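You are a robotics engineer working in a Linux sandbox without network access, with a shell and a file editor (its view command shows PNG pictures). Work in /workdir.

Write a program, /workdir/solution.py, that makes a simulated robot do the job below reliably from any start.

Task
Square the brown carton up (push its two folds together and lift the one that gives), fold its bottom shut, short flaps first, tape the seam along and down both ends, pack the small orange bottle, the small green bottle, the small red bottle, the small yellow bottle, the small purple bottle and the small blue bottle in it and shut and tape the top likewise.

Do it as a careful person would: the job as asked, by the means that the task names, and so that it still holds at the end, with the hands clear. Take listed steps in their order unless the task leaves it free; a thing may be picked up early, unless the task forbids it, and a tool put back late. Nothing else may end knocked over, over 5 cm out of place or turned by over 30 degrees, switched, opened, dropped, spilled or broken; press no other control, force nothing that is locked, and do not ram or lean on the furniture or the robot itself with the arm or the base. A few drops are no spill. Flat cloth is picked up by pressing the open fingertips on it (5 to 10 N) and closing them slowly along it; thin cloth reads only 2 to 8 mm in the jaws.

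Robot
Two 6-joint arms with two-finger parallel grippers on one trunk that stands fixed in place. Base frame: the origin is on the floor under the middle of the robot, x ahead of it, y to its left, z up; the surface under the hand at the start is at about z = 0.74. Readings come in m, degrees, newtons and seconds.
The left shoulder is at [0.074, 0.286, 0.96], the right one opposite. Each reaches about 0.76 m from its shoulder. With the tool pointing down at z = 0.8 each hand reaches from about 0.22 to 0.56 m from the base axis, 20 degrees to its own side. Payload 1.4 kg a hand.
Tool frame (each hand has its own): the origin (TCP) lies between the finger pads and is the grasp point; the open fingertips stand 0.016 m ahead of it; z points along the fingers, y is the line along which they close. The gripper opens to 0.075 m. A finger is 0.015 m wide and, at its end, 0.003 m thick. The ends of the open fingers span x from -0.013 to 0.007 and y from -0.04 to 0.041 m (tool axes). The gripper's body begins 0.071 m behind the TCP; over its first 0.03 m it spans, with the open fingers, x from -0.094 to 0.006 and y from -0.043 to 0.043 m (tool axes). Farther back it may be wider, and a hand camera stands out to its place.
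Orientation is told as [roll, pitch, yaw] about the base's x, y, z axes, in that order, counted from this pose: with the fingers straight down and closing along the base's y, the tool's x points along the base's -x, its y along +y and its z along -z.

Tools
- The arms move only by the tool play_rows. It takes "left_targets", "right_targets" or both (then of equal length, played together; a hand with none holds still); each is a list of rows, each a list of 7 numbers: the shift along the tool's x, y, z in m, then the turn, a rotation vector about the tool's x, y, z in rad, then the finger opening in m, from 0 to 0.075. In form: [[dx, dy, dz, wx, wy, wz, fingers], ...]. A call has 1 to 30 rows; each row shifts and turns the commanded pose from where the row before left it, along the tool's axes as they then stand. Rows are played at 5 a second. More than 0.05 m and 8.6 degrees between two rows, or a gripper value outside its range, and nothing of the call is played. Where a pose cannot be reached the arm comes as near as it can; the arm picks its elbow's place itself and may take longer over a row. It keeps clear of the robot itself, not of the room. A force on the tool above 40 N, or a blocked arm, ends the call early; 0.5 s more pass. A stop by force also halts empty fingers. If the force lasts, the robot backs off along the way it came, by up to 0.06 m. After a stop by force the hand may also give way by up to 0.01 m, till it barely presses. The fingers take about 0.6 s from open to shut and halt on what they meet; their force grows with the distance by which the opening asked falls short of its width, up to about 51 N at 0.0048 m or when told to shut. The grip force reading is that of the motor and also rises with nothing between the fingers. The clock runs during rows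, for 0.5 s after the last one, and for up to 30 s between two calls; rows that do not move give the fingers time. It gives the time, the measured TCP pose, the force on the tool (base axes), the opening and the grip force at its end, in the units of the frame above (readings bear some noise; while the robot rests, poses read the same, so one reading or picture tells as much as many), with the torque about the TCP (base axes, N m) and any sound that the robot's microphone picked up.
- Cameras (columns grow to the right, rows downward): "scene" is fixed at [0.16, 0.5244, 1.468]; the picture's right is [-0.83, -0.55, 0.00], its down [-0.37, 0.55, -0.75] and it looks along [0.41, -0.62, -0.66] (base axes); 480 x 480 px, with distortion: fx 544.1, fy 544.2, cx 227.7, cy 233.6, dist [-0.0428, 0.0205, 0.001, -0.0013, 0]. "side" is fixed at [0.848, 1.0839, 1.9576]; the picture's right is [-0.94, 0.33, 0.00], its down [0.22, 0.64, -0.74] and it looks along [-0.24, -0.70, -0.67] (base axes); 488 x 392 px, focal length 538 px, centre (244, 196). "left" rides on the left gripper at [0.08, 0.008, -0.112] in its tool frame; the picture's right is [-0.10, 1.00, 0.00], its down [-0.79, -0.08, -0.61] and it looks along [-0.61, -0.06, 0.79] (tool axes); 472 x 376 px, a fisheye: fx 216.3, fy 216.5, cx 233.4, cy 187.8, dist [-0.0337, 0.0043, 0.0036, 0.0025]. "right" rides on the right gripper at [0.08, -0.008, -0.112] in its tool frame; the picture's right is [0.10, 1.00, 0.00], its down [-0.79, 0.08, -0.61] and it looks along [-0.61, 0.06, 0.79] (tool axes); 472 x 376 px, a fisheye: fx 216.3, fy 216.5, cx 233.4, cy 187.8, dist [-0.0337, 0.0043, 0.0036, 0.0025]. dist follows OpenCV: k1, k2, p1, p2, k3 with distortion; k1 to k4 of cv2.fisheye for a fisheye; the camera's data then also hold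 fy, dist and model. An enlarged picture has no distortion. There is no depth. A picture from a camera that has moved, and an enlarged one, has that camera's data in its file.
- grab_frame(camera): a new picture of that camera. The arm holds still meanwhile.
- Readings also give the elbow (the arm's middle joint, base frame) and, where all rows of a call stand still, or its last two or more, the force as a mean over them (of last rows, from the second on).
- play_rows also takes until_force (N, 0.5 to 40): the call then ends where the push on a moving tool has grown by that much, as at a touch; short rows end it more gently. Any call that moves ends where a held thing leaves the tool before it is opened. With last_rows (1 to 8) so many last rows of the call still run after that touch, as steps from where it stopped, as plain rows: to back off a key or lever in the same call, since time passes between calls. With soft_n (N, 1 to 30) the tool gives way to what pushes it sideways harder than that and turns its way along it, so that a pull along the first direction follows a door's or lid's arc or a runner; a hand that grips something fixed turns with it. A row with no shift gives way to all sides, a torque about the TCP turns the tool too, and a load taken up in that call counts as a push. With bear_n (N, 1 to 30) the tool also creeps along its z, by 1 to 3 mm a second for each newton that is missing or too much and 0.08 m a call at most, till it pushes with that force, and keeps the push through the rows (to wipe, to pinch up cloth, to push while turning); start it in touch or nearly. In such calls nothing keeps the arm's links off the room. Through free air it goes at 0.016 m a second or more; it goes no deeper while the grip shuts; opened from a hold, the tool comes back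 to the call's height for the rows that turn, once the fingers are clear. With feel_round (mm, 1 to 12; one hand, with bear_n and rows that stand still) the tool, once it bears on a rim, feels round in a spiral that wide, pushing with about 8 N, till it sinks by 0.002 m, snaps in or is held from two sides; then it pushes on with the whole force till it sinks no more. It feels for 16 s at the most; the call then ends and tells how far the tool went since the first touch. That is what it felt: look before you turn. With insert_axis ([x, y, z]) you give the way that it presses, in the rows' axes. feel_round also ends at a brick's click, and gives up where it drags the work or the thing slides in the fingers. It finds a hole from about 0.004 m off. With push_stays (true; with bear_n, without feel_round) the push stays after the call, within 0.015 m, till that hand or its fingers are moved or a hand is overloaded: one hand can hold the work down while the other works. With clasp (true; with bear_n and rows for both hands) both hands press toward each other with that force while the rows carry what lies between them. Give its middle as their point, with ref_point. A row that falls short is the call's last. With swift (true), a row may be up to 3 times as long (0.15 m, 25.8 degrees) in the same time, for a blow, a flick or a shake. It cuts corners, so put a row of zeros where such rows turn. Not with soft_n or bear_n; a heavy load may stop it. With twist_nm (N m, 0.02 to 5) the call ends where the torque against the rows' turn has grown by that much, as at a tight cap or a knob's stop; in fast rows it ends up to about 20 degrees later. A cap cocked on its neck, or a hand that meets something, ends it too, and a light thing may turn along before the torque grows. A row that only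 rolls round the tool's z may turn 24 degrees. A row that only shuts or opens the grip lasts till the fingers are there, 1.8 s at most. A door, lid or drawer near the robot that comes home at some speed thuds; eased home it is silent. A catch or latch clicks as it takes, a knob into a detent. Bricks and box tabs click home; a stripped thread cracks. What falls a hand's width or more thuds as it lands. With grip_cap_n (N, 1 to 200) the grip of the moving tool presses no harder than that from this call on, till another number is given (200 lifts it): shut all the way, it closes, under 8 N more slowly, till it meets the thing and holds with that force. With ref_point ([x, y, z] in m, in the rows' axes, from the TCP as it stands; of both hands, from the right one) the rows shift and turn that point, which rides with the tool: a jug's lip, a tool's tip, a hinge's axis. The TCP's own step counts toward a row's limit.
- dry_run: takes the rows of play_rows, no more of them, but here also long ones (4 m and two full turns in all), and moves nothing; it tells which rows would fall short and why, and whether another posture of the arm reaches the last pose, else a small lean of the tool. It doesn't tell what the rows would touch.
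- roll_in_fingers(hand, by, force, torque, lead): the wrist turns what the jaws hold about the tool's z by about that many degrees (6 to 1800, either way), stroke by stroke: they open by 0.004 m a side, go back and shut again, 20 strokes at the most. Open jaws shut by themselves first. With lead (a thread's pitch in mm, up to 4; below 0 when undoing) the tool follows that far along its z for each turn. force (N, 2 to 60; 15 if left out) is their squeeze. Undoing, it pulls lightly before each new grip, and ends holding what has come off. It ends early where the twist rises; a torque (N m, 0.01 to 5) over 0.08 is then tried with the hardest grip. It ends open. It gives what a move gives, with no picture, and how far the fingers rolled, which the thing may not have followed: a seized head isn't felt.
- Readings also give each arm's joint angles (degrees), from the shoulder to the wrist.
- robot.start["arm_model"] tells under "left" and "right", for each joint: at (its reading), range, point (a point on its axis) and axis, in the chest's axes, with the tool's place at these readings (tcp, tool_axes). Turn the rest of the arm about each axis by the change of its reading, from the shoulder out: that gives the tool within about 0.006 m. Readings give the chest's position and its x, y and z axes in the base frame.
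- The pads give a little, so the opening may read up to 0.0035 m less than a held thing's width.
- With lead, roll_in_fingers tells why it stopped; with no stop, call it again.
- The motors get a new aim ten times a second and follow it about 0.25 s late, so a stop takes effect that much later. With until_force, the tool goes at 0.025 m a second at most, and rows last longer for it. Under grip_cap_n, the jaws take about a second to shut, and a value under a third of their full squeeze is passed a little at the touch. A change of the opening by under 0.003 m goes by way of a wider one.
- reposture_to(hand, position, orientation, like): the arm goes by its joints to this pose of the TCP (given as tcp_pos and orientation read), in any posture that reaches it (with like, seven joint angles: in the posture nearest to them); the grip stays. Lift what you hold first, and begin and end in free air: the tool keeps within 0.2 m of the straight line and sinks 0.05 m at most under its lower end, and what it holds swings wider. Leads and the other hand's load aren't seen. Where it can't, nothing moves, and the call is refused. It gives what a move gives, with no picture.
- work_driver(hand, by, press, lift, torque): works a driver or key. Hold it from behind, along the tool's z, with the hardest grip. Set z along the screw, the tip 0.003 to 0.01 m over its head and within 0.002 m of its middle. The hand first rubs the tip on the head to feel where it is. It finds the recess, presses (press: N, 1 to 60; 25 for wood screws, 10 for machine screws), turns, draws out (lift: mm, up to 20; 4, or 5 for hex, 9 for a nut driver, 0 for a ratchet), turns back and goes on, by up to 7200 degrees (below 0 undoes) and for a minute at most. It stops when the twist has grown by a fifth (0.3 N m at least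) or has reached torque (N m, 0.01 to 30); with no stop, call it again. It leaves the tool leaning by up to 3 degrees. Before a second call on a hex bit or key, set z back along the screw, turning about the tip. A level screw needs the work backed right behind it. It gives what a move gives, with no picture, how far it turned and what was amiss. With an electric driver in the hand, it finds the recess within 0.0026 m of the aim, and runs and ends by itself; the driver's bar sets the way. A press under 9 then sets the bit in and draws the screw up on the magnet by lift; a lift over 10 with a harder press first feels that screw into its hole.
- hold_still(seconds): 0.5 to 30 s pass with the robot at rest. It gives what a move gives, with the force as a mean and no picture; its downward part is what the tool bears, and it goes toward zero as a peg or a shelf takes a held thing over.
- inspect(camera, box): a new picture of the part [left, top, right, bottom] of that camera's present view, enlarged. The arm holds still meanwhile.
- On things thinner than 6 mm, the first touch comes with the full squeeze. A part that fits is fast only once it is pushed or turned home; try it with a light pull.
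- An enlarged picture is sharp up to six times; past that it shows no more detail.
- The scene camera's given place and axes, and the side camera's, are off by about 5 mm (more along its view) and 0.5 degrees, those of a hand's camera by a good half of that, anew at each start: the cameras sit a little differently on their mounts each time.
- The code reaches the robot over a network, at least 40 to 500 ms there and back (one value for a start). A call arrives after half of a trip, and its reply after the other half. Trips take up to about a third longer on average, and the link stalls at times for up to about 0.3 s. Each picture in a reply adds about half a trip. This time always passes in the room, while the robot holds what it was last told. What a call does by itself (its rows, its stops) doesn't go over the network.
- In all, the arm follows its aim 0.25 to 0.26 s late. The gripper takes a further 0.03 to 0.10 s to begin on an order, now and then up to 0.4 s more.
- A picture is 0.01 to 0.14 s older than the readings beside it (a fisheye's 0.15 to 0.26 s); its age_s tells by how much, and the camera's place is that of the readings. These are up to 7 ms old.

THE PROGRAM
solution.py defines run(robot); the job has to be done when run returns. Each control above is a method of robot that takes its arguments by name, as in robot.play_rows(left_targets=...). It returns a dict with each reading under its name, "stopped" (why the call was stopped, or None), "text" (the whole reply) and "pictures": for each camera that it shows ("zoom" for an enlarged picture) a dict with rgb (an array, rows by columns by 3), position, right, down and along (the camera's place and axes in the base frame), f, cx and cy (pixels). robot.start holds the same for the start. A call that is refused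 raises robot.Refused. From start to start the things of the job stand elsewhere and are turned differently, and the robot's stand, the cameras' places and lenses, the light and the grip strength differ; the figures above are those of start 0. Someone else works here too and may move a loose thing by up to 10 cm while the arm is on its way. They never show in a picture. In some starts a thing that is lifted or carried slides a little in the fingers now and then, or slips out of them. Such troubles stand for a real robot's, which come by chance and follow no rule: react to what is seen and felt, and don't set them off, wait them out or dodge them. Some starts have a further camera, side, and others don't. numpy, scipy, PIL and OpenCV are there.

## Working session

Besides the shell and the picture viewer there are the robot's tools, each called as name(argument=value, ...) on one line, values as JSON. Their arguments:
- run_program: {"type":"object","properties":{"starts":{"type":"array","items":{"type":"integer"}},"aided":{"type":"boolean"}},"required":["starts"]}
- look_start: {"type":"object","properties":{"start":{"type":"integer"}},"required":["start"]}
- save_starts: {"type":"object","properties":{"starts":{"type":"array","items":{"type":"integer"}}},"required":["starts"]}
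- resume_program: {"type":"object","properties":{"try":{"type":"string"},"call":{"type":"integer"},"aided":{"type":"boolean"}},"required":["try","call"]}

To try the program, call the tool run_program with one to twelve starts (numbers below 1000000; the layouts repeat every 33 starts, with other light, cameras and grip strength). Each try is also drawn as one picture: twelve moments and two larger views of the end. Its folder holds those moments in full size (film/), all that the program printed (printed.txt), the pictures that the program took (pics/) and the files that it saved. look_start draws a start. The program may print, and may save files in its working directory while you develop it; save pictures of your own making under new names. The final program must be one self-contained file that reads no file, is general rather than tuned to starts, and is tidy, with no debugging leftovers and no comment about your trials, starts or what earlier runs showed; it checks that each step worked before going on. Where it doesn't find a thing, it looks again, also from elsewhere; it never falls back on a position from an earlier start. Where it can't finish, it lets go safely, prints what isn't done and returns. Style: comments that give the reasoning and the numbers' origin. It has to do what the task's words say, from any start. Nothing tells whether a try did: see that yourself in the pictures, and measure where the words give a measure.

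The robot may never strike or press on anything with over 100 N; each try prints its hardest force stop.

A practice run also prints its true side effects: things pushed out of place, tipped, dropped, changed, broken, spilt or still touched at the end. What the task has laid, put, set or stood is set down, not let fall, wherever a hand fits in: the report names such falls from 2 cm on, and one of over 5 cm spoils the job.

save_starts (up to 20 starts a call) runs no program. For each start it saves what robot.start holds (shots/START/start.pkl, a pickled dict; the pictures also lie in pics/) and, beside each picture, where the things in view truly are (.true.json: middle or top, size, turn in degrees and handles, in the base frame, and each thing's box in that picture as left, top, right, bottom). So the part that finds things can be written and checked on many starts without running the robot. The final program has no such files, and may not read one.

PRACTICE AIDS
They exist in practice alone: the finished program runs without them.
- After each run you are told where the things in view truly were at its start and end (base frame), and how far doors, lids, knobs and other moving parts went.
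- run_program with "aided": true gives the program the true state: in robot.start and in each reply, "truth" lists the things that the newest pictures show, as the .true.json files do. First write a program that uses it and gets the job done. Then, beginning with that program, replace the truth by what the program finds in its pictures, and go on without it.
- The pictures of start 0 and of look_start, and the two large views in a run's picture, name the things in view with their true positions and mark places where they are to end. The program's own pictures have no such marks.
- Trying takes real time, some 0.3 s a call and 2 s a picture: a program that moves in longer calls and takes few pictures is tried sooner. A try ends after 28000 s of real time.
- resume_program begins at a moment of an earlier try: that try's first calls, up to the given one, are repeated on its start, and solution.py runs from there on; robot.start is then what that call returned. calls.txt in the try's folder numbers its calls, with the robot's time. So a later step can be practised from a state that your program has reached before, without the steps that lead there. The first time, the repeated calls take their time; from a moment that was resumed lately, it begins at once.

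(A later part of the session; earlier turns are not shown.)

```bash
cd /workdir; ls src; wc -l src/*; cat src/job2.py
```

```text
base.py
dbg.py
devrun.py
gun.py
head.py
job1.py
job2.py
main.py
old
see.py
    560 src/base.py
    119 src/dbg.py
     32 src/devrun.py
     37 src/gun.py
      9 src/head.py
    645 src/job1.py
    683 src/job2.py
     14 src/main.py
      0 src/old
    386 src/see.py
   2485 total


# The gun as balls, and the two grips on its handle. Only the second leaves the wrist room for the whole stroke.
GUN_BALLS = np.array([(*p, 0.031) for p in ROLL + ring(0.027, n=6)] + [(0.1, -0.025, 0, 0.028)] +
                     [(0.138, -0.045, z, 0.016) for z in (-0.014, 0.014)] + [(x, -0.018, 0, 0.017) for x in (-0.05, -0.08, -0.11, -0.14)])
CARRY_GRIP = at(vec(-0.052, -0.018, -0.018), rot(Y, -25) @ DOWN)
WORK_GRIP = at(vec(-0.047, -0.018, -0.018), rot(Z, 180) @ DOWN)
# The gun's weight, as the arm reads it, and its roller's radius.
GUN_WEIGHT, ROLLER_ROUND = 4.3, 0.012


def gun_balls(grip):
    return np.c_[apply(inv(grip), GUN_BALLS[:, :3]), GUN_BALLS[:, 3]]


def gun_stand(S):
    """Where the gun lies ready: at the table's edge, turned so far that the wrist gets round to the working grip."""
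    p = vec(max(S.edge + 0.035, 0.31), min(0.27, S.gun_home[1, 3] - 0.045), TABLE + GUN_HEIGHT)
    return at(p, rot(Z, bearing("left", p) + 72), level(WORK_GRIP[:3, 3]))


def take_gun(A, S, grip):
    """Lifts the gun by its handle. For the working grip it returns where the roll was in the hand before that."""
    for _ in range(5):
        guess = S.gun
        A.travel("left", shifted(guess @ grip, 0.1 * Z), 0.06)
        S.gun = gun_in(S.view("left"))
        if S.gun is None:
            S.gun = guess
            find_gun(A, S)
        elif (gap(S.gun, guess) < vec(0.025, 12)).all():
            T = S.gun @ grip
            print("   gun", (S.gun[:3, 3] - TRUTH["blue tape gun"]["centre"]).round(3), round(yaw_of(S.gun) - TRUTH["blue tape gun"]["yaw"])) if not MOCK else 0  # DBG
            A.move("left", backed(T, 0.045), speed=0.08)
            A.settle("left")
            A.move("left", T, speed=0.06)
            A.settle("left")
            if 0.019 < A.fingers("left", 0) < 0.026 or MOCK:
                S.gun, S.gun_home, S.taken["left"] = None, S.gun if S.gun_home is None else S.gun_home, (S.gun, grip)
                A.carry("left", gun_balls(grip), weight=GUN_WEIGHT, middle=apply(inv(grip), 0.02 * X))
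                seat = roll_in(S.view("left"), A.read("left") @ inv(grip)) if grip is WORK_GRIP else None
                A.move("left", shifted(T, 0.03 * Z), speed=0.06)
                state(A, "lifted", ["left"])  # DBG
                return seat
            A.fingers("left", 0.06)
    raise Trouble("the tape gun could not be gripped")


def put_gun(A, S, G, grip):
    """Lays the gun down at G, and lets go only once the table bears it."""
    A.point["left"] = TIP
    A.travel("left", shifted(G @ grip, 0.025 * Z))
    A.settle("left", 0.003)
    A.move("left", G @ grip, push=-GUN_WEIGHT * Z, speed=0.03)
    A.carry("left")
    A.push["left"] = NONE
    A.ease_off("left")
    A.fingers("left", 0.06)
    state(A, "put", ["left"])  # DBG
    S.gun = G
    A.move("left", [backed(G @ grip, 0.05), shifted(backed(G @ grip, 0.05), 0.05 * Z)], speed=0.08)
    find_gun(A, S)


def ready_gun(A, S):
    if S.gun_home is None or (gap(S.gun, gun_stand(S)) > vec(0.03, 10)).any():
        take_gun(A, S, CARRY_GRIP)
        put_gun(A, S, gun_stand(S), CARRY_GRIP)


def return_gun(A, S):
    take_gun(A, S, CARRY_GRIP)
    put_gun(A, S, S.gun_home, CARRY_GRIP)
    check((gap(S.gun, S.gun_home) < vec(0.025, 15)).all(), "the tape gun is not back in its place")
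    rest(A, *HANDS)


def facing(flap, angle):
    return OUT[flap] * cosd(angle) + Z * sind(angle)


def flap_point(flap, angle, along, depth, off):
    """A point at off over a flap's outer face, seen from the rim."""
    hinge = LONG * OUT[flap] - CARD * Z + along * Y if flap < RIGHT else WIDE * OUT[flap] + along * X
    return hinge + depth * facing(flap, angle + 90) + (CARD + off) * facing(flap, angle)


class Fold:
    """A fingertip's work on one flap. lean gives the tool's axes, seen from the rim, for each angle of the flap."""

    def __init__(self, S, hand, flap, along, depth, lean, finger=0.0):
        self.S, self.A, self.hand, self.other = S, S.arms, hand, HANDS[hand == "left"]
        self.flap, self.aim, self.spot, self.lean, self.finger = flap, vec(along, depth), vec(along, depth), lean, finger
        self.opening, self.rest = min(2 * abs(finger), OPEN), 0.0

    def corner(self, angle):
        return TIP + vec(-0.005 * np.tanh(4 * facing(self.flap, angle) @ self.lean(angle)[:, 0]), self.finger, 0)

    def place(self, angle, off=0.0):
        return self.S.rim @ at(flap_point(self.flap, angle, *self.spot, off), self.lean(angle), self.corner(angle))

    def force(self, angle, brace):
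        moment = (SHORT_CREASE if self.flap < RIGHT else LONG_CREASE) * np.clip(0.3 + (angle - self.rest) / (20 + self.rest / 2), 0, 1)
        # A push that slants downward helps to keep the carton in its place. With no hand to brace it, it has to be nearly plumb.
        way = np.clip(angle + (15 if self.flap < RIGHT else 25), 0 if brace else 76, 90)
        return -moment / max(self.spot[1], 0.028) / cosd(way - angle) * self.S.rim[:3, :3] @ facing(self.flap, way)

    def touching(self):
        """Where the fingertip is on the flap, and the flap's angle that follows from it."""
        p = apply(inv(self.S.rim) @ self.A.read(self.hand), self.corner(self.S.angles[self.flap])) - flap_point(self.flap, 0, 0, 0, -CARD)
        depth = np.hypot(p @ OUT[self.flap], p[2])
        return vec(p[1] if self.flap < RIGHT else p[0], depth), atan2d(-p @ OUT[self.flap], p[2]) + np.degrees(CARD / depth)

    def come(self, *cameras):
        self.spot = self.aim
        self.A.travel(self.hand, shifted(self.place(self.S.angles[self.flap], 0.028), 0.01 * Z), self.opening)
        self.S.look(self.hand, *cameras, shift=1, turn=4)

    def land(self, weight, brace):
        A, self.rest = self.A, self.S.angles[self.flap]
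        A.move(self.hand, [self.place(self.rest, off) for off in (0.016, 0.006)], speed=0.06)
        A.settle(self.hand)
        state(A, "ready %d" % self.flap)  # DBG
        A.play({self.hand: A.path(self.hand, self.place(self.rest), push=self.force(self.rest, brace)),
                self.other: A.path(self.other, push=-weight * Z - brace * level(self.force(self.rest, brace)))})

    def bend(self, least, end, weight=0.0, brace=0.0):
        """Bends the flap to end, or till it stalls past least. The other hand bears down with weight, and meets the share brace of the sideways push."""
        A, S, angle, stalls, lead, more = self.A, self.S, self.S.angles[self.flap], 0, 0.0, 1.0
        if not A.push[self.hand].any():
            self.land(weight, brace)
        # Under this load the wrists' play lets the flap stay up to 25 degrees behind the readings, so the hand looks after each part of the arc.
        for _ in range(8):
            angles = np.linspace(angle, min(angle + 28, end + 3), 7)[2:]
            pushes = [more * self.force(a - 30 * (more - 1), brace) for a in angles]
            A.play({self.hand: [(self.place(a - lead), self.opening, push) for a, push in zip(angles, pushes)],
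                    self.other: [(A.goal[self.other], A.grip[self.other], -weight * Z - brace * level(push)) for push in pushes]})
            S.angles[self.flap] = np.clip(self.touching()[1], angle - 10, angle + 45)
            S.look(self.hand, shift=0.7, turn=3, angles=np.where(np.arange(5) == self.flap, 8, 2))
            spot, angle = self.touching()
            state(A, "fold %.0f %.0f %s" % (angles[-1], angle, (spot * 1000).round()))  # DBG
            check(0.018 < spot[1] < FLAP + 0.004 and abs(angle - angles[-1]) < 45, "the fingertip has slid off its place on the flap")
            self.spot, S.angles[self.flap] = spot + np.clip(self.aim - spot, -0.003, 0.003), angle
            stalls, lead = stalls + 1 if angle < angles[0] else 0, max(lead + 0.7 * (angle - angles[-1]), 0)
            # A flap that lags gets a harder push, turned back toward its face so that the fingertip keeps its hold.
            more = np.clip(more + (angles[-1] - angle - 6) / 60, 1, 1.5)
            if angle > end - 4 or stalls >= (1 if angle > least else 3):
                break
        check(angle > least, "the flap does not go down")
        return abs(spot[1] - self.aim[1])

    def release(self):
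        """Follows the flap up till it has sprung back, to a good half of its angle, and lifts off."""
        angle, push = self.S.angles[self.flap], self.A.push[self.hand]
        self.S.angles[self.flap] = 0.55 * angle
        self.A.play({self.hand: [(self.place(angle * (0.5 + s / 2)), self.opening, s * s * push) for s in np.linspace(0.9, 0, 9)]})
        self.A.move(self.hand, shifted(self.place(angle / 2, 0.012), 0.008 * Z), speed=0.06)

    def shut(self, weight, brace):
        """Bends the flap flat with an open hand, whose other finger has to land on the opposite flap."""
        for _ in range(4):
            if self.bend(82, 92, weight, brace) < 0.008:
                return
            self.release()
            self.come()
        raise Trouble("the fingers do not come down on both flaps")


def from_left(lean):
    """The tool's axes, seen from the rim, when it leans to the left with its camera on that side."""
    return rot(X, lean) @ axes(-Z, x=-Y)


def pinch(A, S, hand, grip, opening):
    """Goes along the fingers to a flap and grips it. grip() gives the tool's pose from what is known of the carton."""
    for _ in range(4):
        guess = grip()
        A.travel(hand, backed(guess, 0.02 + opening), opening)
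        S.look("scene", hand)
        if gap(grip(), guess)[0] < 0.03:
            A.move(hand, backed(grip(), 0.04), speed=0.08)
            A.settle(hand, 0.003)
            A.move(hand, grip(), speed=0.06)
            A.settle(hand, 0.003)
            if 0.001 < A.fingers(hand, 0) < 0.005 or MOCK:
                state(A, "pinched", [hand])  # DBG
                return
            A.fingers(hand, opening)
            A.move(hand, backed(grip(), 0.05), speed=0.08)
    raise Trouble("the %s hand has missed the flap" % hand)


def spread(A, S, hand, flap):
    """Bends a long flap so far out that it springs back to upright."""
    def grip(angle):
        return S.rim @ at(flap_point(flap, angle, 0, 0.038, -CARD / 2), rot(X, SIDE[hand] * (8 - angle)) @ rot(Y, 35) @ axes(-Z, x=X))

    pinch(A, S, hand, lambda: grip(S.angles[flap]), 0.04)
    A.move(hand, [grip(angle) for angle in (0, -8, -16, -24)], push=-3 * Z, speed=0.03)
    A.move(hand, [grip(-14), grip(-5)], speed=0.03)
    S.angles[flap] = -5
    A.fingers(hand, 0.04)
    A.move(hand, backed(grip(-5), 0.05), speed=0.08)
    S.look("scene", hand, shift=1, turn=4)
    state(A, "spread")  # DBG
    rest(A, hand)


def fold_short(A, S):
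    """Folds the short flaps in, and leaves one finger of the left hand standing on each."""
    # A long flap that leans in by 5 degrees locks the upright short ones. After a failed try, a lesser lean is suspect too.
    for hand, flap in zip(HANDS, (LEFT, RIGHT)):
        if S.angles[flap] > 4.5 - 4 * S.failures and S.angles[[NEAR, FAR]].min() < 15:
            spread(A, S, hand, flap)
    far = Fold(S, "left", FAR, -0.012, 0.043, lambda a: rot(Y, 8 - a / 11) @ from_left(32), 0.0375)
    near = Fold(S, "right", NEAR, 0.026, 0.031, lambda a: rot(Z, 160) @ tool(54 - a / 25, a / 30 - 22, 108), -0.0385)
    # An upright flap takes ten times the force that slides the carton, so the left hand holds the far end meanwhile.
    anchored = S.angles[FAR] < 25
    if anchored:
        pinch(A, S, "left", lambda: S.rim @ at(flap_point(FAR, S.angles[FAR], 0.008, 0.02, -CARD / 2), far.lean(0)), 0.06)
    near.come("scene")
    near.bend(78, 92, 0, float(anchored))
    if anchored:
        A.fingers("left", OPEN)
        A.move("left", far.place(S.angles[FAR], 0.018), speed=0.08)
        S.look("left", shift=0.7, turn=4)
    else:
        far.come()
    far.shut(5, 0.8)
    back = S.rim[:3, 0]
    A.both(None, [shifted(A.goal["right"], d) for d in (0.01 * Z + 0.008 * back, 0.035 * Z + 0.066 * back)], (-7 * Z, NONE))


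def right_fold(S):
    """A fingertip grips only within 38 degrees of a face's normal, so it comes upright as its flap goes down."""
    def lean(a):
        return rot(Z, 160) @ tool(8 - a / 20, np.interp(a, (0, 50, 88), (-54, -50, -27)), np.interp(a, (50, 88), (-40, 7)))

    return Fold(S, "right", RIGHT, 0.013, 0.045, lean)


def cover(A, S, right):
    """Bends the right long flap so far over the short ones that it keeps them down, and takes the left hand out from under it."""
    # Short flaps that stand above the rim wedge the long one; fingers that are deeper than 0.015 m are in its way.
    for _ in range(4):
        S.angles[[NEAR, FAR]] = 97
        S.look("left", shift=0.7, turn=3, angles=(2, 6, 6, 2, 2))
        high = A.tip("left")[2] - S.rim[2, 3] + 0.006
        state(A, "sunk %.0f" % (high * 1000), ["left"])  # DBG
        if abs(high) < 0.004:
            break
        A.move("left", shifted(A.goal["left"], -np.clip(1.3 * high, -0.006, 0.006) * Z), push=-7 * Z, speed=0.01)
    right.come()
    right.bend(33, 48, 7, 0.9)
    A.both(None, right.place(S.angles[RIGHT]), (-6 * Z, 0.8 * right.force(48, 0)))
    A.move("left", backed(A.goal["left"], 0.09), speed=0.08)


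def straddle(S):
    """Brings the open right hand over the far end of the seam."""
    both = Fold(S, "right", RIGHT, -0.06, 0.036, lambda a: rot(Z, 238) @ rot(Y, -34) @ DOWN, -0.037)
    both.come()
    return both


def fold_long(A, S, right):
    """Folds the long flaps flat, and leaves one finger of the right hand standing on each."""
    right.bend(68, 90)
    A.move("right", push=-12 * Z)
    S.angles[[NEAR, FAR, RIGHT]] = 90
    state(A, "right down")  # DBG
    left = Fold(S, "left", LEFT, 0.044, 0.042, lambda a: rot(Y, a / 4) @ from_left(np.interp(a, (20, 90), (55, 29))) @ rot(Z, 25))
    left.come()
    left.bend(68, 90, 12, 0.8)
    S.angles[LEFT] = 90
    # The right hand lets its flap rise and takes it down again with open fingers, so that the second one lands on the left flap.
    A.move("right", push=-5 * Z)
    right.release()
    straddle(S).bend(68, 90, 8, 0.6)
    A.both(None, None, (-3 * Z, -13 * Z))
    A.move("left", shifted(A.goal["left"], 0.04 * Z), speed=0.04)
    state(A, "held")  # DBG
    # The right hand's camera looks along the top, so a flap that has sprung up would stand out against the room.
    cam, edge = S.view("right"), np.array([flap_point(LEFT, 55, along, 0.05, 0) for along in np.linspace(-0.07, 0.07, 29)])
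    check(MOCK or sample(cam["card"], project(cam, apply(S.rim, edge))[None]).mean() < 0.45, "the left flap does not stay down under the right hand")
    S.angles[1:5] = 90


def roll_tape(A, S, seat, offset):
    """Rolls one strip up the near end, along the seam and down the far end. Returns False, with the flaps still held, if it could not begin."""
< truncated lines 313-403 >
...heard == before and z > -0.05 and not MOCK:
                seam[:] = shifted(seam, aside * seam[:3, 1])
                roll((end + 0.004, z + 0.003, 53), NONE, -14 * Z)
                roll(*pressed)
    # Drawn 0.1 m away from the wall with the gun tipped back, the tape parts at the blade.
    for off, lean in ((0.02, 45), (0.04, 35), (0.065, 25), (0.09, 20), (0.11, 15), (0.13, 5)):
        if off < 0.12 or not A.heard.endswith("snap"):
            roll((end + off, -0.08 - off / 10, lean), NONE, -14 * Z, speed=0.03)
    A.ease_off("right")
    A.move("right", backed(A.goal["right"], 0.05), speed=0.06)
    return True


def taped(S, cam, xs, zs):
    """Which of the seam's points at xs and zs show tape. It has the card's hue, but 1.4 to 3 times its colour, which is at least 0.3."""
    colour = sample(cam["colour"], project(cam, apply(S.rim, grid(xs, 0, zs)[:, None] + grid(0, (-0.042, -0.007, 0.007, 0.042), 0))))
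    print("   taped", np.median(colour[:, ::3]).round(2), (colour[:, 1:3].min(1) / np.median(colour[:, ::3])).round(1))  # DBG
    return colour[:, 1:3].min(1) > 1.2 * max(np.median(colour[:, ::3]), 0.3)


def seam_taped(S, *cams):
    return np.any([taped(S, cam, np.linspace(-0.07, 0.07, 8), CARD) for cam in cams], axis=0)


def tape(A, S):
    """Tapes the seam that the right hand holds shut."""
    # The wrist gives way under the gun, which takes the roller 0.004 m to the left. If the tape does not hold there, it is tried to both sides.
    for offset in (-0.004, -0.004, -0.012, 0.004):
        seat = take_gun(A, S, WORK_GRIP)
        S.look("scene", "right", shift=0.7, turn=4, angles=(1, 0, 0, 3, 3))
        rolled = roll_tape(A, S, seat, offset)
        if rolled:
            rest(A, "right")
        put_gun(A, S, gun_stand(S), WORK_GRIP)
        if rolled:
            print("   heard", A.heard.replace("rip", "r").replace("snap", "S"))  # DBG
            return
    raise Trouble("the tape does not take hold")


def is_taped(A, S):
    """Looks whether tape runs along the whole seam, and 0.05 m down both ends."""
    rest(A, *HANDS)
    S.look("scene", "right", shift=1, turn=4, angles=(1, 0, 0, 3, 3))
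    if MOCK: return True  # DBG
    seam = seam_taped(S, S.view("scene"))
    for hand in HANDS:
        peer(A, hand, apply(S.rim, vec(-SIDE[hand] * LONG, 0, -0.03)), -SIDE[hand] * S.rim[:3, 0])
    cams = S.look(*HANDS, shift=0.7, turn=3, angles=(1, 0, 0, 0, 0))
    for hand in HANDS: taped(S, cams[hand], -SIDE[hand] * (LONG + CARD), np.arange(-0.04, -0.081, -0.005))  # DBG
    ends = [taped(S, cams[hand], -SIDE[hand] * (LONG + CARD), np.linspace(-0.008, -0.052, 9)) for hand in HANDS]
    return min(np.mean(part) for part in (seam | seam_taped(S, *cams.values()), *ends)) > 0.8


def clasp(A, S, depth, roll=0.0, squeeze=4.5):
    """Takes the carton between the hands at depth under its rim, rolls it about that line, and brings it to the work place.

    The two fingertips of the open left hand turn it; the shut right hand is the bearing on the other side.
    """
    def middle():
        return pose(apply(S.rim, -depth * Z), axes(Z, y=-S.rim[:3, 1]))

    def hands(M, s, off=0.0):
        wall, lean = (WIDE + CARD + off) * Y, roll * (s - 0.5) / 5 - 24 - back * (1 - s)
        return (M @ at(wall + off * Z, rot(Y, roll * (s - 0.5)) @ rot(X, -54) @ axes(-Z, x=Y), TIP - 0.005 * X),
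                M @ at(off * Z - wall, rot(Z, swing * (1 - s)) @ rot(Y, lean) @ rot(X, 48) @ axes(-Z, x=Y), TIP + 0.005 * X))

    for _ in range(3):
        guess = middle()
        # Where the carton stands far off or askew, the right wrist has to lean back and swing round.
        for back, swing, _ in sorted(grid((0, 15, 30), range(-36, 37, 12), 0), key=np.linalg.norm):
            leeway = min(margin(hand, T) for off in (0, 0.03) for hand, T in zip(HANDS, hands(guess, 0, off)))
            if leeway > 8:
                break
        check(leeway > 0, "the carton stands out of reach")
        for hand, T, opening in zip(HANDS, hands(guess, 0, 0.03), (OPEN, 0)):
            A.travel(hand, T, opening)
        S.look(*CAMERAS, angles=(1, 2, 2, 2, 2))
        if gap(middle(), guess)[0] < 0.025:
            break
    start, end = middle(), work_place(S) @ pose(NONE, rot(Z, 180))
    A.both(*(shifted(T, -0.01 * Z) for T in hands(start, 0, 0.01)), speed=0.06)
    for hand in HANDS:
        A.settle(hand, 0.003)
    A.both(*hands(start, 0), np.outer((-1, 1), squeeze * start[:3, 1]), speed=0.02)
    state(A, "clasped")  # DBG
    grip, paths, S.maybe = inv(start) @ S.rim, {hand: [] for hand in HANDS}, [(S.rim, S.angles)]
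    for s, lift in [(0, 0.004), (0, 0.008)] + [(s, 0.012) for s in np.linspace(0, 1, 21)] + [(1, 0.006), (1, 0), (1, -0.004)]:
        M = blend(start, shifted(end, start[2, 3] * Z), s)
        S.rim = M @ pose(NONE, rot(Y, roll * s)) @ grip
        S.seat()
        for hand, T in zip(HANDS, hands(shifted(middle(), lift * bool(roll) * Z), s)):
            paths[hand].append((T, A.grip[hand], -SIDE[hand] * squeeze * M[:3, 1]))
    for part in (slice(0, 9), slice(9, 16), slice(16, 23), slice(23, None)):
        A.follow({hand: path[part] for hand, path in paths.items()}, *HANDS, normal=end[:3, 1])
    state(A, "rolled")  # DBG
    A.ease_off(*HANDS)
    A.both(*hands(middle(), 1, 0.03), speed=0.05)
    # A carton without tape may have folded up a little under the squeeze.
    S.look(*CAMERAS, angles=(6 if S.angles[1:].max() < 70 else 1, 2, 2, 2, 2))


def astray(S):
    """The stroke with the tape gun leaves the arms only 0.02 m and 6 degrees of latitude."""
    return S.rim[2, 2] > 0.5 and (gap(S.rim, shifted(work_place(S), S.rim[2, 3] * Z)) > vec(0.022, 6)).any()


def arrange(A, S):
    """Before each stage: the bottles have to be out of the way, and the carton where both hands reach round it."""
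    rest(A, *HANDS)
    S.look("scene", "right", angles=(1, 3, 3, 3, 3))
    for name in ("scene", "right") if S.bottles else ():
        spot_bottles(S, S.view(name))
    make_room(A, S)
    for _ in range(2):
        if astray(S):
            # Till its bottom is taped, the carton folds up again under more than 4 N.
            clasp(A, S, 0.05, squeeze=4.5 if S.angles[5] > 45 else 2.5)


def shut(A, S):
    """Folds the upper end shut, short flaps first, and tapes it."""
    ready_gun(A, S)
    arrange(A, S)
    right = right_fold(S)
    if S.angles[RIGHT] > 35 and seam_taped(S, S.view("scene")).mean() > 0.4:
        if is_taped(A, S):
            return
        # A strip that has come out too short holds the flaps down for the next one.
        rest(A, *HANDS)
        S.angles[1:5] = 90
        straddle(S).land(0, 0)
        A.move("right", push=-13 * Z)
    else:
        # Without tape no long flap stays below 55 degrees.
        S.angles[[RIGHT, LEFT]] = S.angles[[RIGHT, LEFT]].clip(max=55)
        if S.angles[RIGHT] < 35:
            fold_short(A, S)
            cover(A, S, right)
        else:
            right.come()
        fold_long(A, S, right)
    tape(A, S)
    check(is_taped(A, S), "the strip of tape is broken or too short")


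def turn_over(A, S):
    """Stands the carton on its taped end, by two quarter turns: that is as far as the left wrist rolls."""
    if S.angles[5] < 45:
        S.rim, S.angles = S.rim @ pose(-HIGH * Z, rot(Y, 180)), np.r_[180 - S.angles[0], np.zeros(4), np.full(4, 90)]
    arrange(A, S)
    for _ in range(4):
        if S.rim[2, 2] < 0.5:
            clasp(A, S, 0.056 if S.rim[2, 2] < -0.5 else 0.045, -90)
    check(S.rim[2, 2] > 0.5, "the carton does not turn over")


def next_slot(S):
    """Where the next bottle's foot goes, seen from the rim: first the corners, 6 mm from the walls, then the gaps between them."""
    if len(S.packed) < 4:
        return grid((-0.053, 0.053), (-0.028, 0.028), 0)[len(S.packed)]
    spots = grid(np.arange(-0.02, 0.021, 0.002), -0.028 if len(S.packed) == 4 else np.arange(0.018, 0.032, 0.002), 0)
    gaps = np.c_[np.linalg.norm(spots[:, None] - list(S.packed.values()), axis=2) - ROUND, WIDE - spots[:, 1]]
    return spots[np.exp(-gaps / 0.002).sum(1).argmin()]


def standing(S, hold, foot, tilt, yaw):
    """The tool's pose that has the held bottle over a point of the carton's floor, tilted about the rim's x and y."""
    R = rot(X, tilt[0]) @ rot(Y, tilt[1]) @ rot(Z, yaw - yaw_of(hold))
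    return S.rim @ pose(foot + (CARD - HIGH + ROUND * sind(np.hypot(*tilt))) * Z, R) @ hold


def roomiest(S, hold, foot, yaws=(0, 20, -20, 45, 70, 90)):
    """The room that the hand has at best with the bottle on foot, and the tilt and yaw that give it. A bottle topples from 25 degrees on."""
    balls, walls = np.array(gripper("right", 0.04)), S.solids()
    # A flap's edge does not get in between the hand's parts, so the gaps between the balls are filled.
    filled = np.unique((balls[:-3, None] + balls[:-3]).reshape(-1, 4) / 2, axis=0)
    balls = np.vstack([filled, balls[-3:], (*apply(inv(hold), 0.07 * Z), 0.013)])
    others = [(S.rim @ pose(p + (CARD - HIGH + TALL / 2) * Z), vec(0.015, 0.015, TALL / 2)) for p in S.packed.values()]

    def merit(tilt, yaw):
        T = shifted(standing(S, hold, foot, tilt, yaw), 0.004 * Z)
        hull = apply(T, balls[:, :3]), balls[:, 3]
        least = min(room(hull, walls[::3] + walls[1::3]), room(hull, others) + 0.004, margin("right", shifted(T, 0.06 * Z)) / 1000, 0.014)
        return least - 0.0003 * np.hypot(*tilt)

    tilts = [t for t in grid(np.arange(-10, 11, 2.5), np.arange(-10, 11, 2.5), 0)[:, :2] if np.hypot(*t) < 11.3]
    return max(((merit(tilt, yaw), tilt, yaw) for tilt in tilts for yaw in yaws), key=lambda c: c[0])


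def stow(A, S, colour):
    """Stands a bottle in the carton. The hand only fits near the middle, so the bottle leans that way till it is let go."""
    foot = next_slot(S)
    entry = foot * vec(0.3, 0.75 if len(S.packed) < 5 else 1, 0)
    holds = {lean: at((TALL - CAP_TALL / 2) * Z, tool(lean, 0, 0), CAP_GRIP) for lean in (12, 20, 28, 36)}
    hold = take_bottle(A, S, colour, {lean: roomiest(S, H, foot)[0] + 0.004 for lean, H in holds.items()})
    _, tilt, yaw = roomiest(S, hold, foot)
    first = roomiest(S, hold, entry, [yaw])[1]
    print("   stow", foot, round(atan2d(np.hypot(*hold[:2, 2]), -hold[2, 2])), tilt, yaw, first, round(_ * 1000))  # DBG

    def over(height):
        # High over the flaps the arm reaches only with the bottle leaning toward it.
        ways = [standing(S, hold, entry + height * Z, first * (height < 0.1) + lean * vec(-0.5, 0.87), yaw) for lean in range(0, 28, 3)]
        return max(ways, key=lambda T: min(margin("right", T), 8))

    A.travel("right", over(0.2))
    S.look("scene", "right", shift=1, turn=4, angles=(1, 2, 2, 2, 2))
    A.move("right", [over(0.2), over(0.16), over(0.125)], speed=0.08)
    try:
        S.look("right", shift=0.5, turn=2, angles=(0, 1, 1, 1, 1))
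        A.move("right", over(0.12), speed=0.05)
        A.settle("right")
        for height in (0.07, 0.014):
            A.follow({"right": A.path("right", over(height), speed=0.05)}, "right")
            state(A, "in", ["right"])  # DBG
            check(A.miss("right")[2] > -0.014, "the bottle does not go in")
        S.look("right", shift=0.4, turn=2, angles=(0, 1, 1, 1, 1))
        for height in (0.009, 0.006):
            A.follow({"right": A.path("right", standing(S, hold, foot + height * Z, tilt, yaw), speed=0.04)}, "right")
            state(A, "in", ["right"])  # DBG
        set_bottle(A, standing(S, hold, foot, tilt, yaw), 2 * ROUND + 0.005, 0.014)
    except Trouble:
        # A bottle that leaves the fingers between the walls is in the carton all the same.
        if 0.024 < A.width("right") < 0.04:
            A.trim["right"] = NONE
            A.move("right", [over(height) for height in (0.07, 0.12, 0.16, 0.2)], speed=0.06)
            raise
        A.carry("right")
    S.packed[colour] = level(apply(inv(S.rim) @ A.read("right") @ inv(hold), NONE))
    A.move("right", [shifted(A.goal["right"], 0.025 * Z), over(0.11)], speed=0.06)
    S.look("scene", "right", shift=1, turn=4, angles=(1, 2, 2, 2, 2))
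    stowed(S); print("   noted", (S.packed[colour] * 1000).round())  # DBG


def pack(A, S):
    arrange(A, S)
    for colour in HUES:
        if colour not in S.packed:
            stow(A, S, colour)


def worked(step, A, *more):
    try:
        step(A, *more)
    except Exception as trouble:
        if not isinstance(trouble, (Trouble, A.robot.Refused)): import traceback; print("CRASH", traceback.format_exc())  # DBG
        print("Trouble: %s." % trouble)
        troubled(A)  # DBG
        return False
    return True


def withdraw(A, hand):
    if A.grip[hand] == 0 and A.width(hand) > 0.001:
        A.fingers(hand, 0.045)
    A.move(hand, shifted(backed(A.goal[hand], 0.03), 0.01 * Z), speed=0.06)


def let_go(A, S):
    """Frees the hands after a failed step. What they still carry goes back to where it was taken from."""
    worked(Arms.ease_off, A, *HANDS)
    empty = [hand for hand in HANDS if not len(A.held[hand]) or A.width(hand) < 0.015]
    for hand in empty:
        A.carry(hand)
        worked(withdraw, A, hand)
    for hand, put in zip(HANDS, (put_gun, stand_bottle)):
        if hand not in empty:
            worked(put, A, S, *S.taken[hand])
    for hand in HANDS:
        if not len(A.held[hand]):
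            worked(rest, A, hand)


def take_stock(A, S):
    """Looks how things stand after a failed step."""
    check(not any(len(A.held[hand]) for hand in HANDS), "a hand is not free")
    if not S.bottles and not S.packed:
        return
    # Let go, a folded flap springs back by nearly half, unless tape or a long flap keeps it down.
    held = S.angles
    sprung = np.r_[held[0], np.where(held[1:5] > 16, 0.62 * held[1:5] - 8, held[1:5]), held[5:]]
    guesses = [np.where(np.isin(np.arange(9), kept), held, sprung) for kept in ((), (NEAR, FAR), (NEAR, FAR, RIGHT), (NEAR, FAR, RIGHT, LEFT))]
    S.angles, S.maybe = guesses[int(held[RIGHT] > 55)], S.maybe + [(S.rim, angles) for angles in np.unique(guesses, axis=0)]
    doubt = (5, 0, 0, 0, 0) if lies_open(S) else np.r_[8, 6 + sprung[1:5].clip(0, 40) / 4]
    worked(lambda A: S.look("scene", shift=3, turn=12, angles=doubt), A)
    for hand in HANDS:
        overlook(A, S, hand, 0.2 * SIDE[hand])
    S.look(*CAMERAS, shift=2, turn=8, angles=doubt)
    find_gun(A, S)
    find_bottles(A, S)


STEPS = [("find the things", survey), ("square the carton up", square_up), ("shut and tape the bottom", shut), ("turn the carton over", turn_over),
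         ("pack the bottles", pack), ("shut and tape the top", shut), ("put the tape gun back", return_gun)]


def achieved(step, A, S):
    for S.failures in range(7):
        if S.failures >= TRIES: return False  # DBG
        if (not S.failures or worked(take_stock, A, S)) and worked(step, A, S):
            return True
        let_go(A, S)
    return Falsewc: src/old: Is a directory
```

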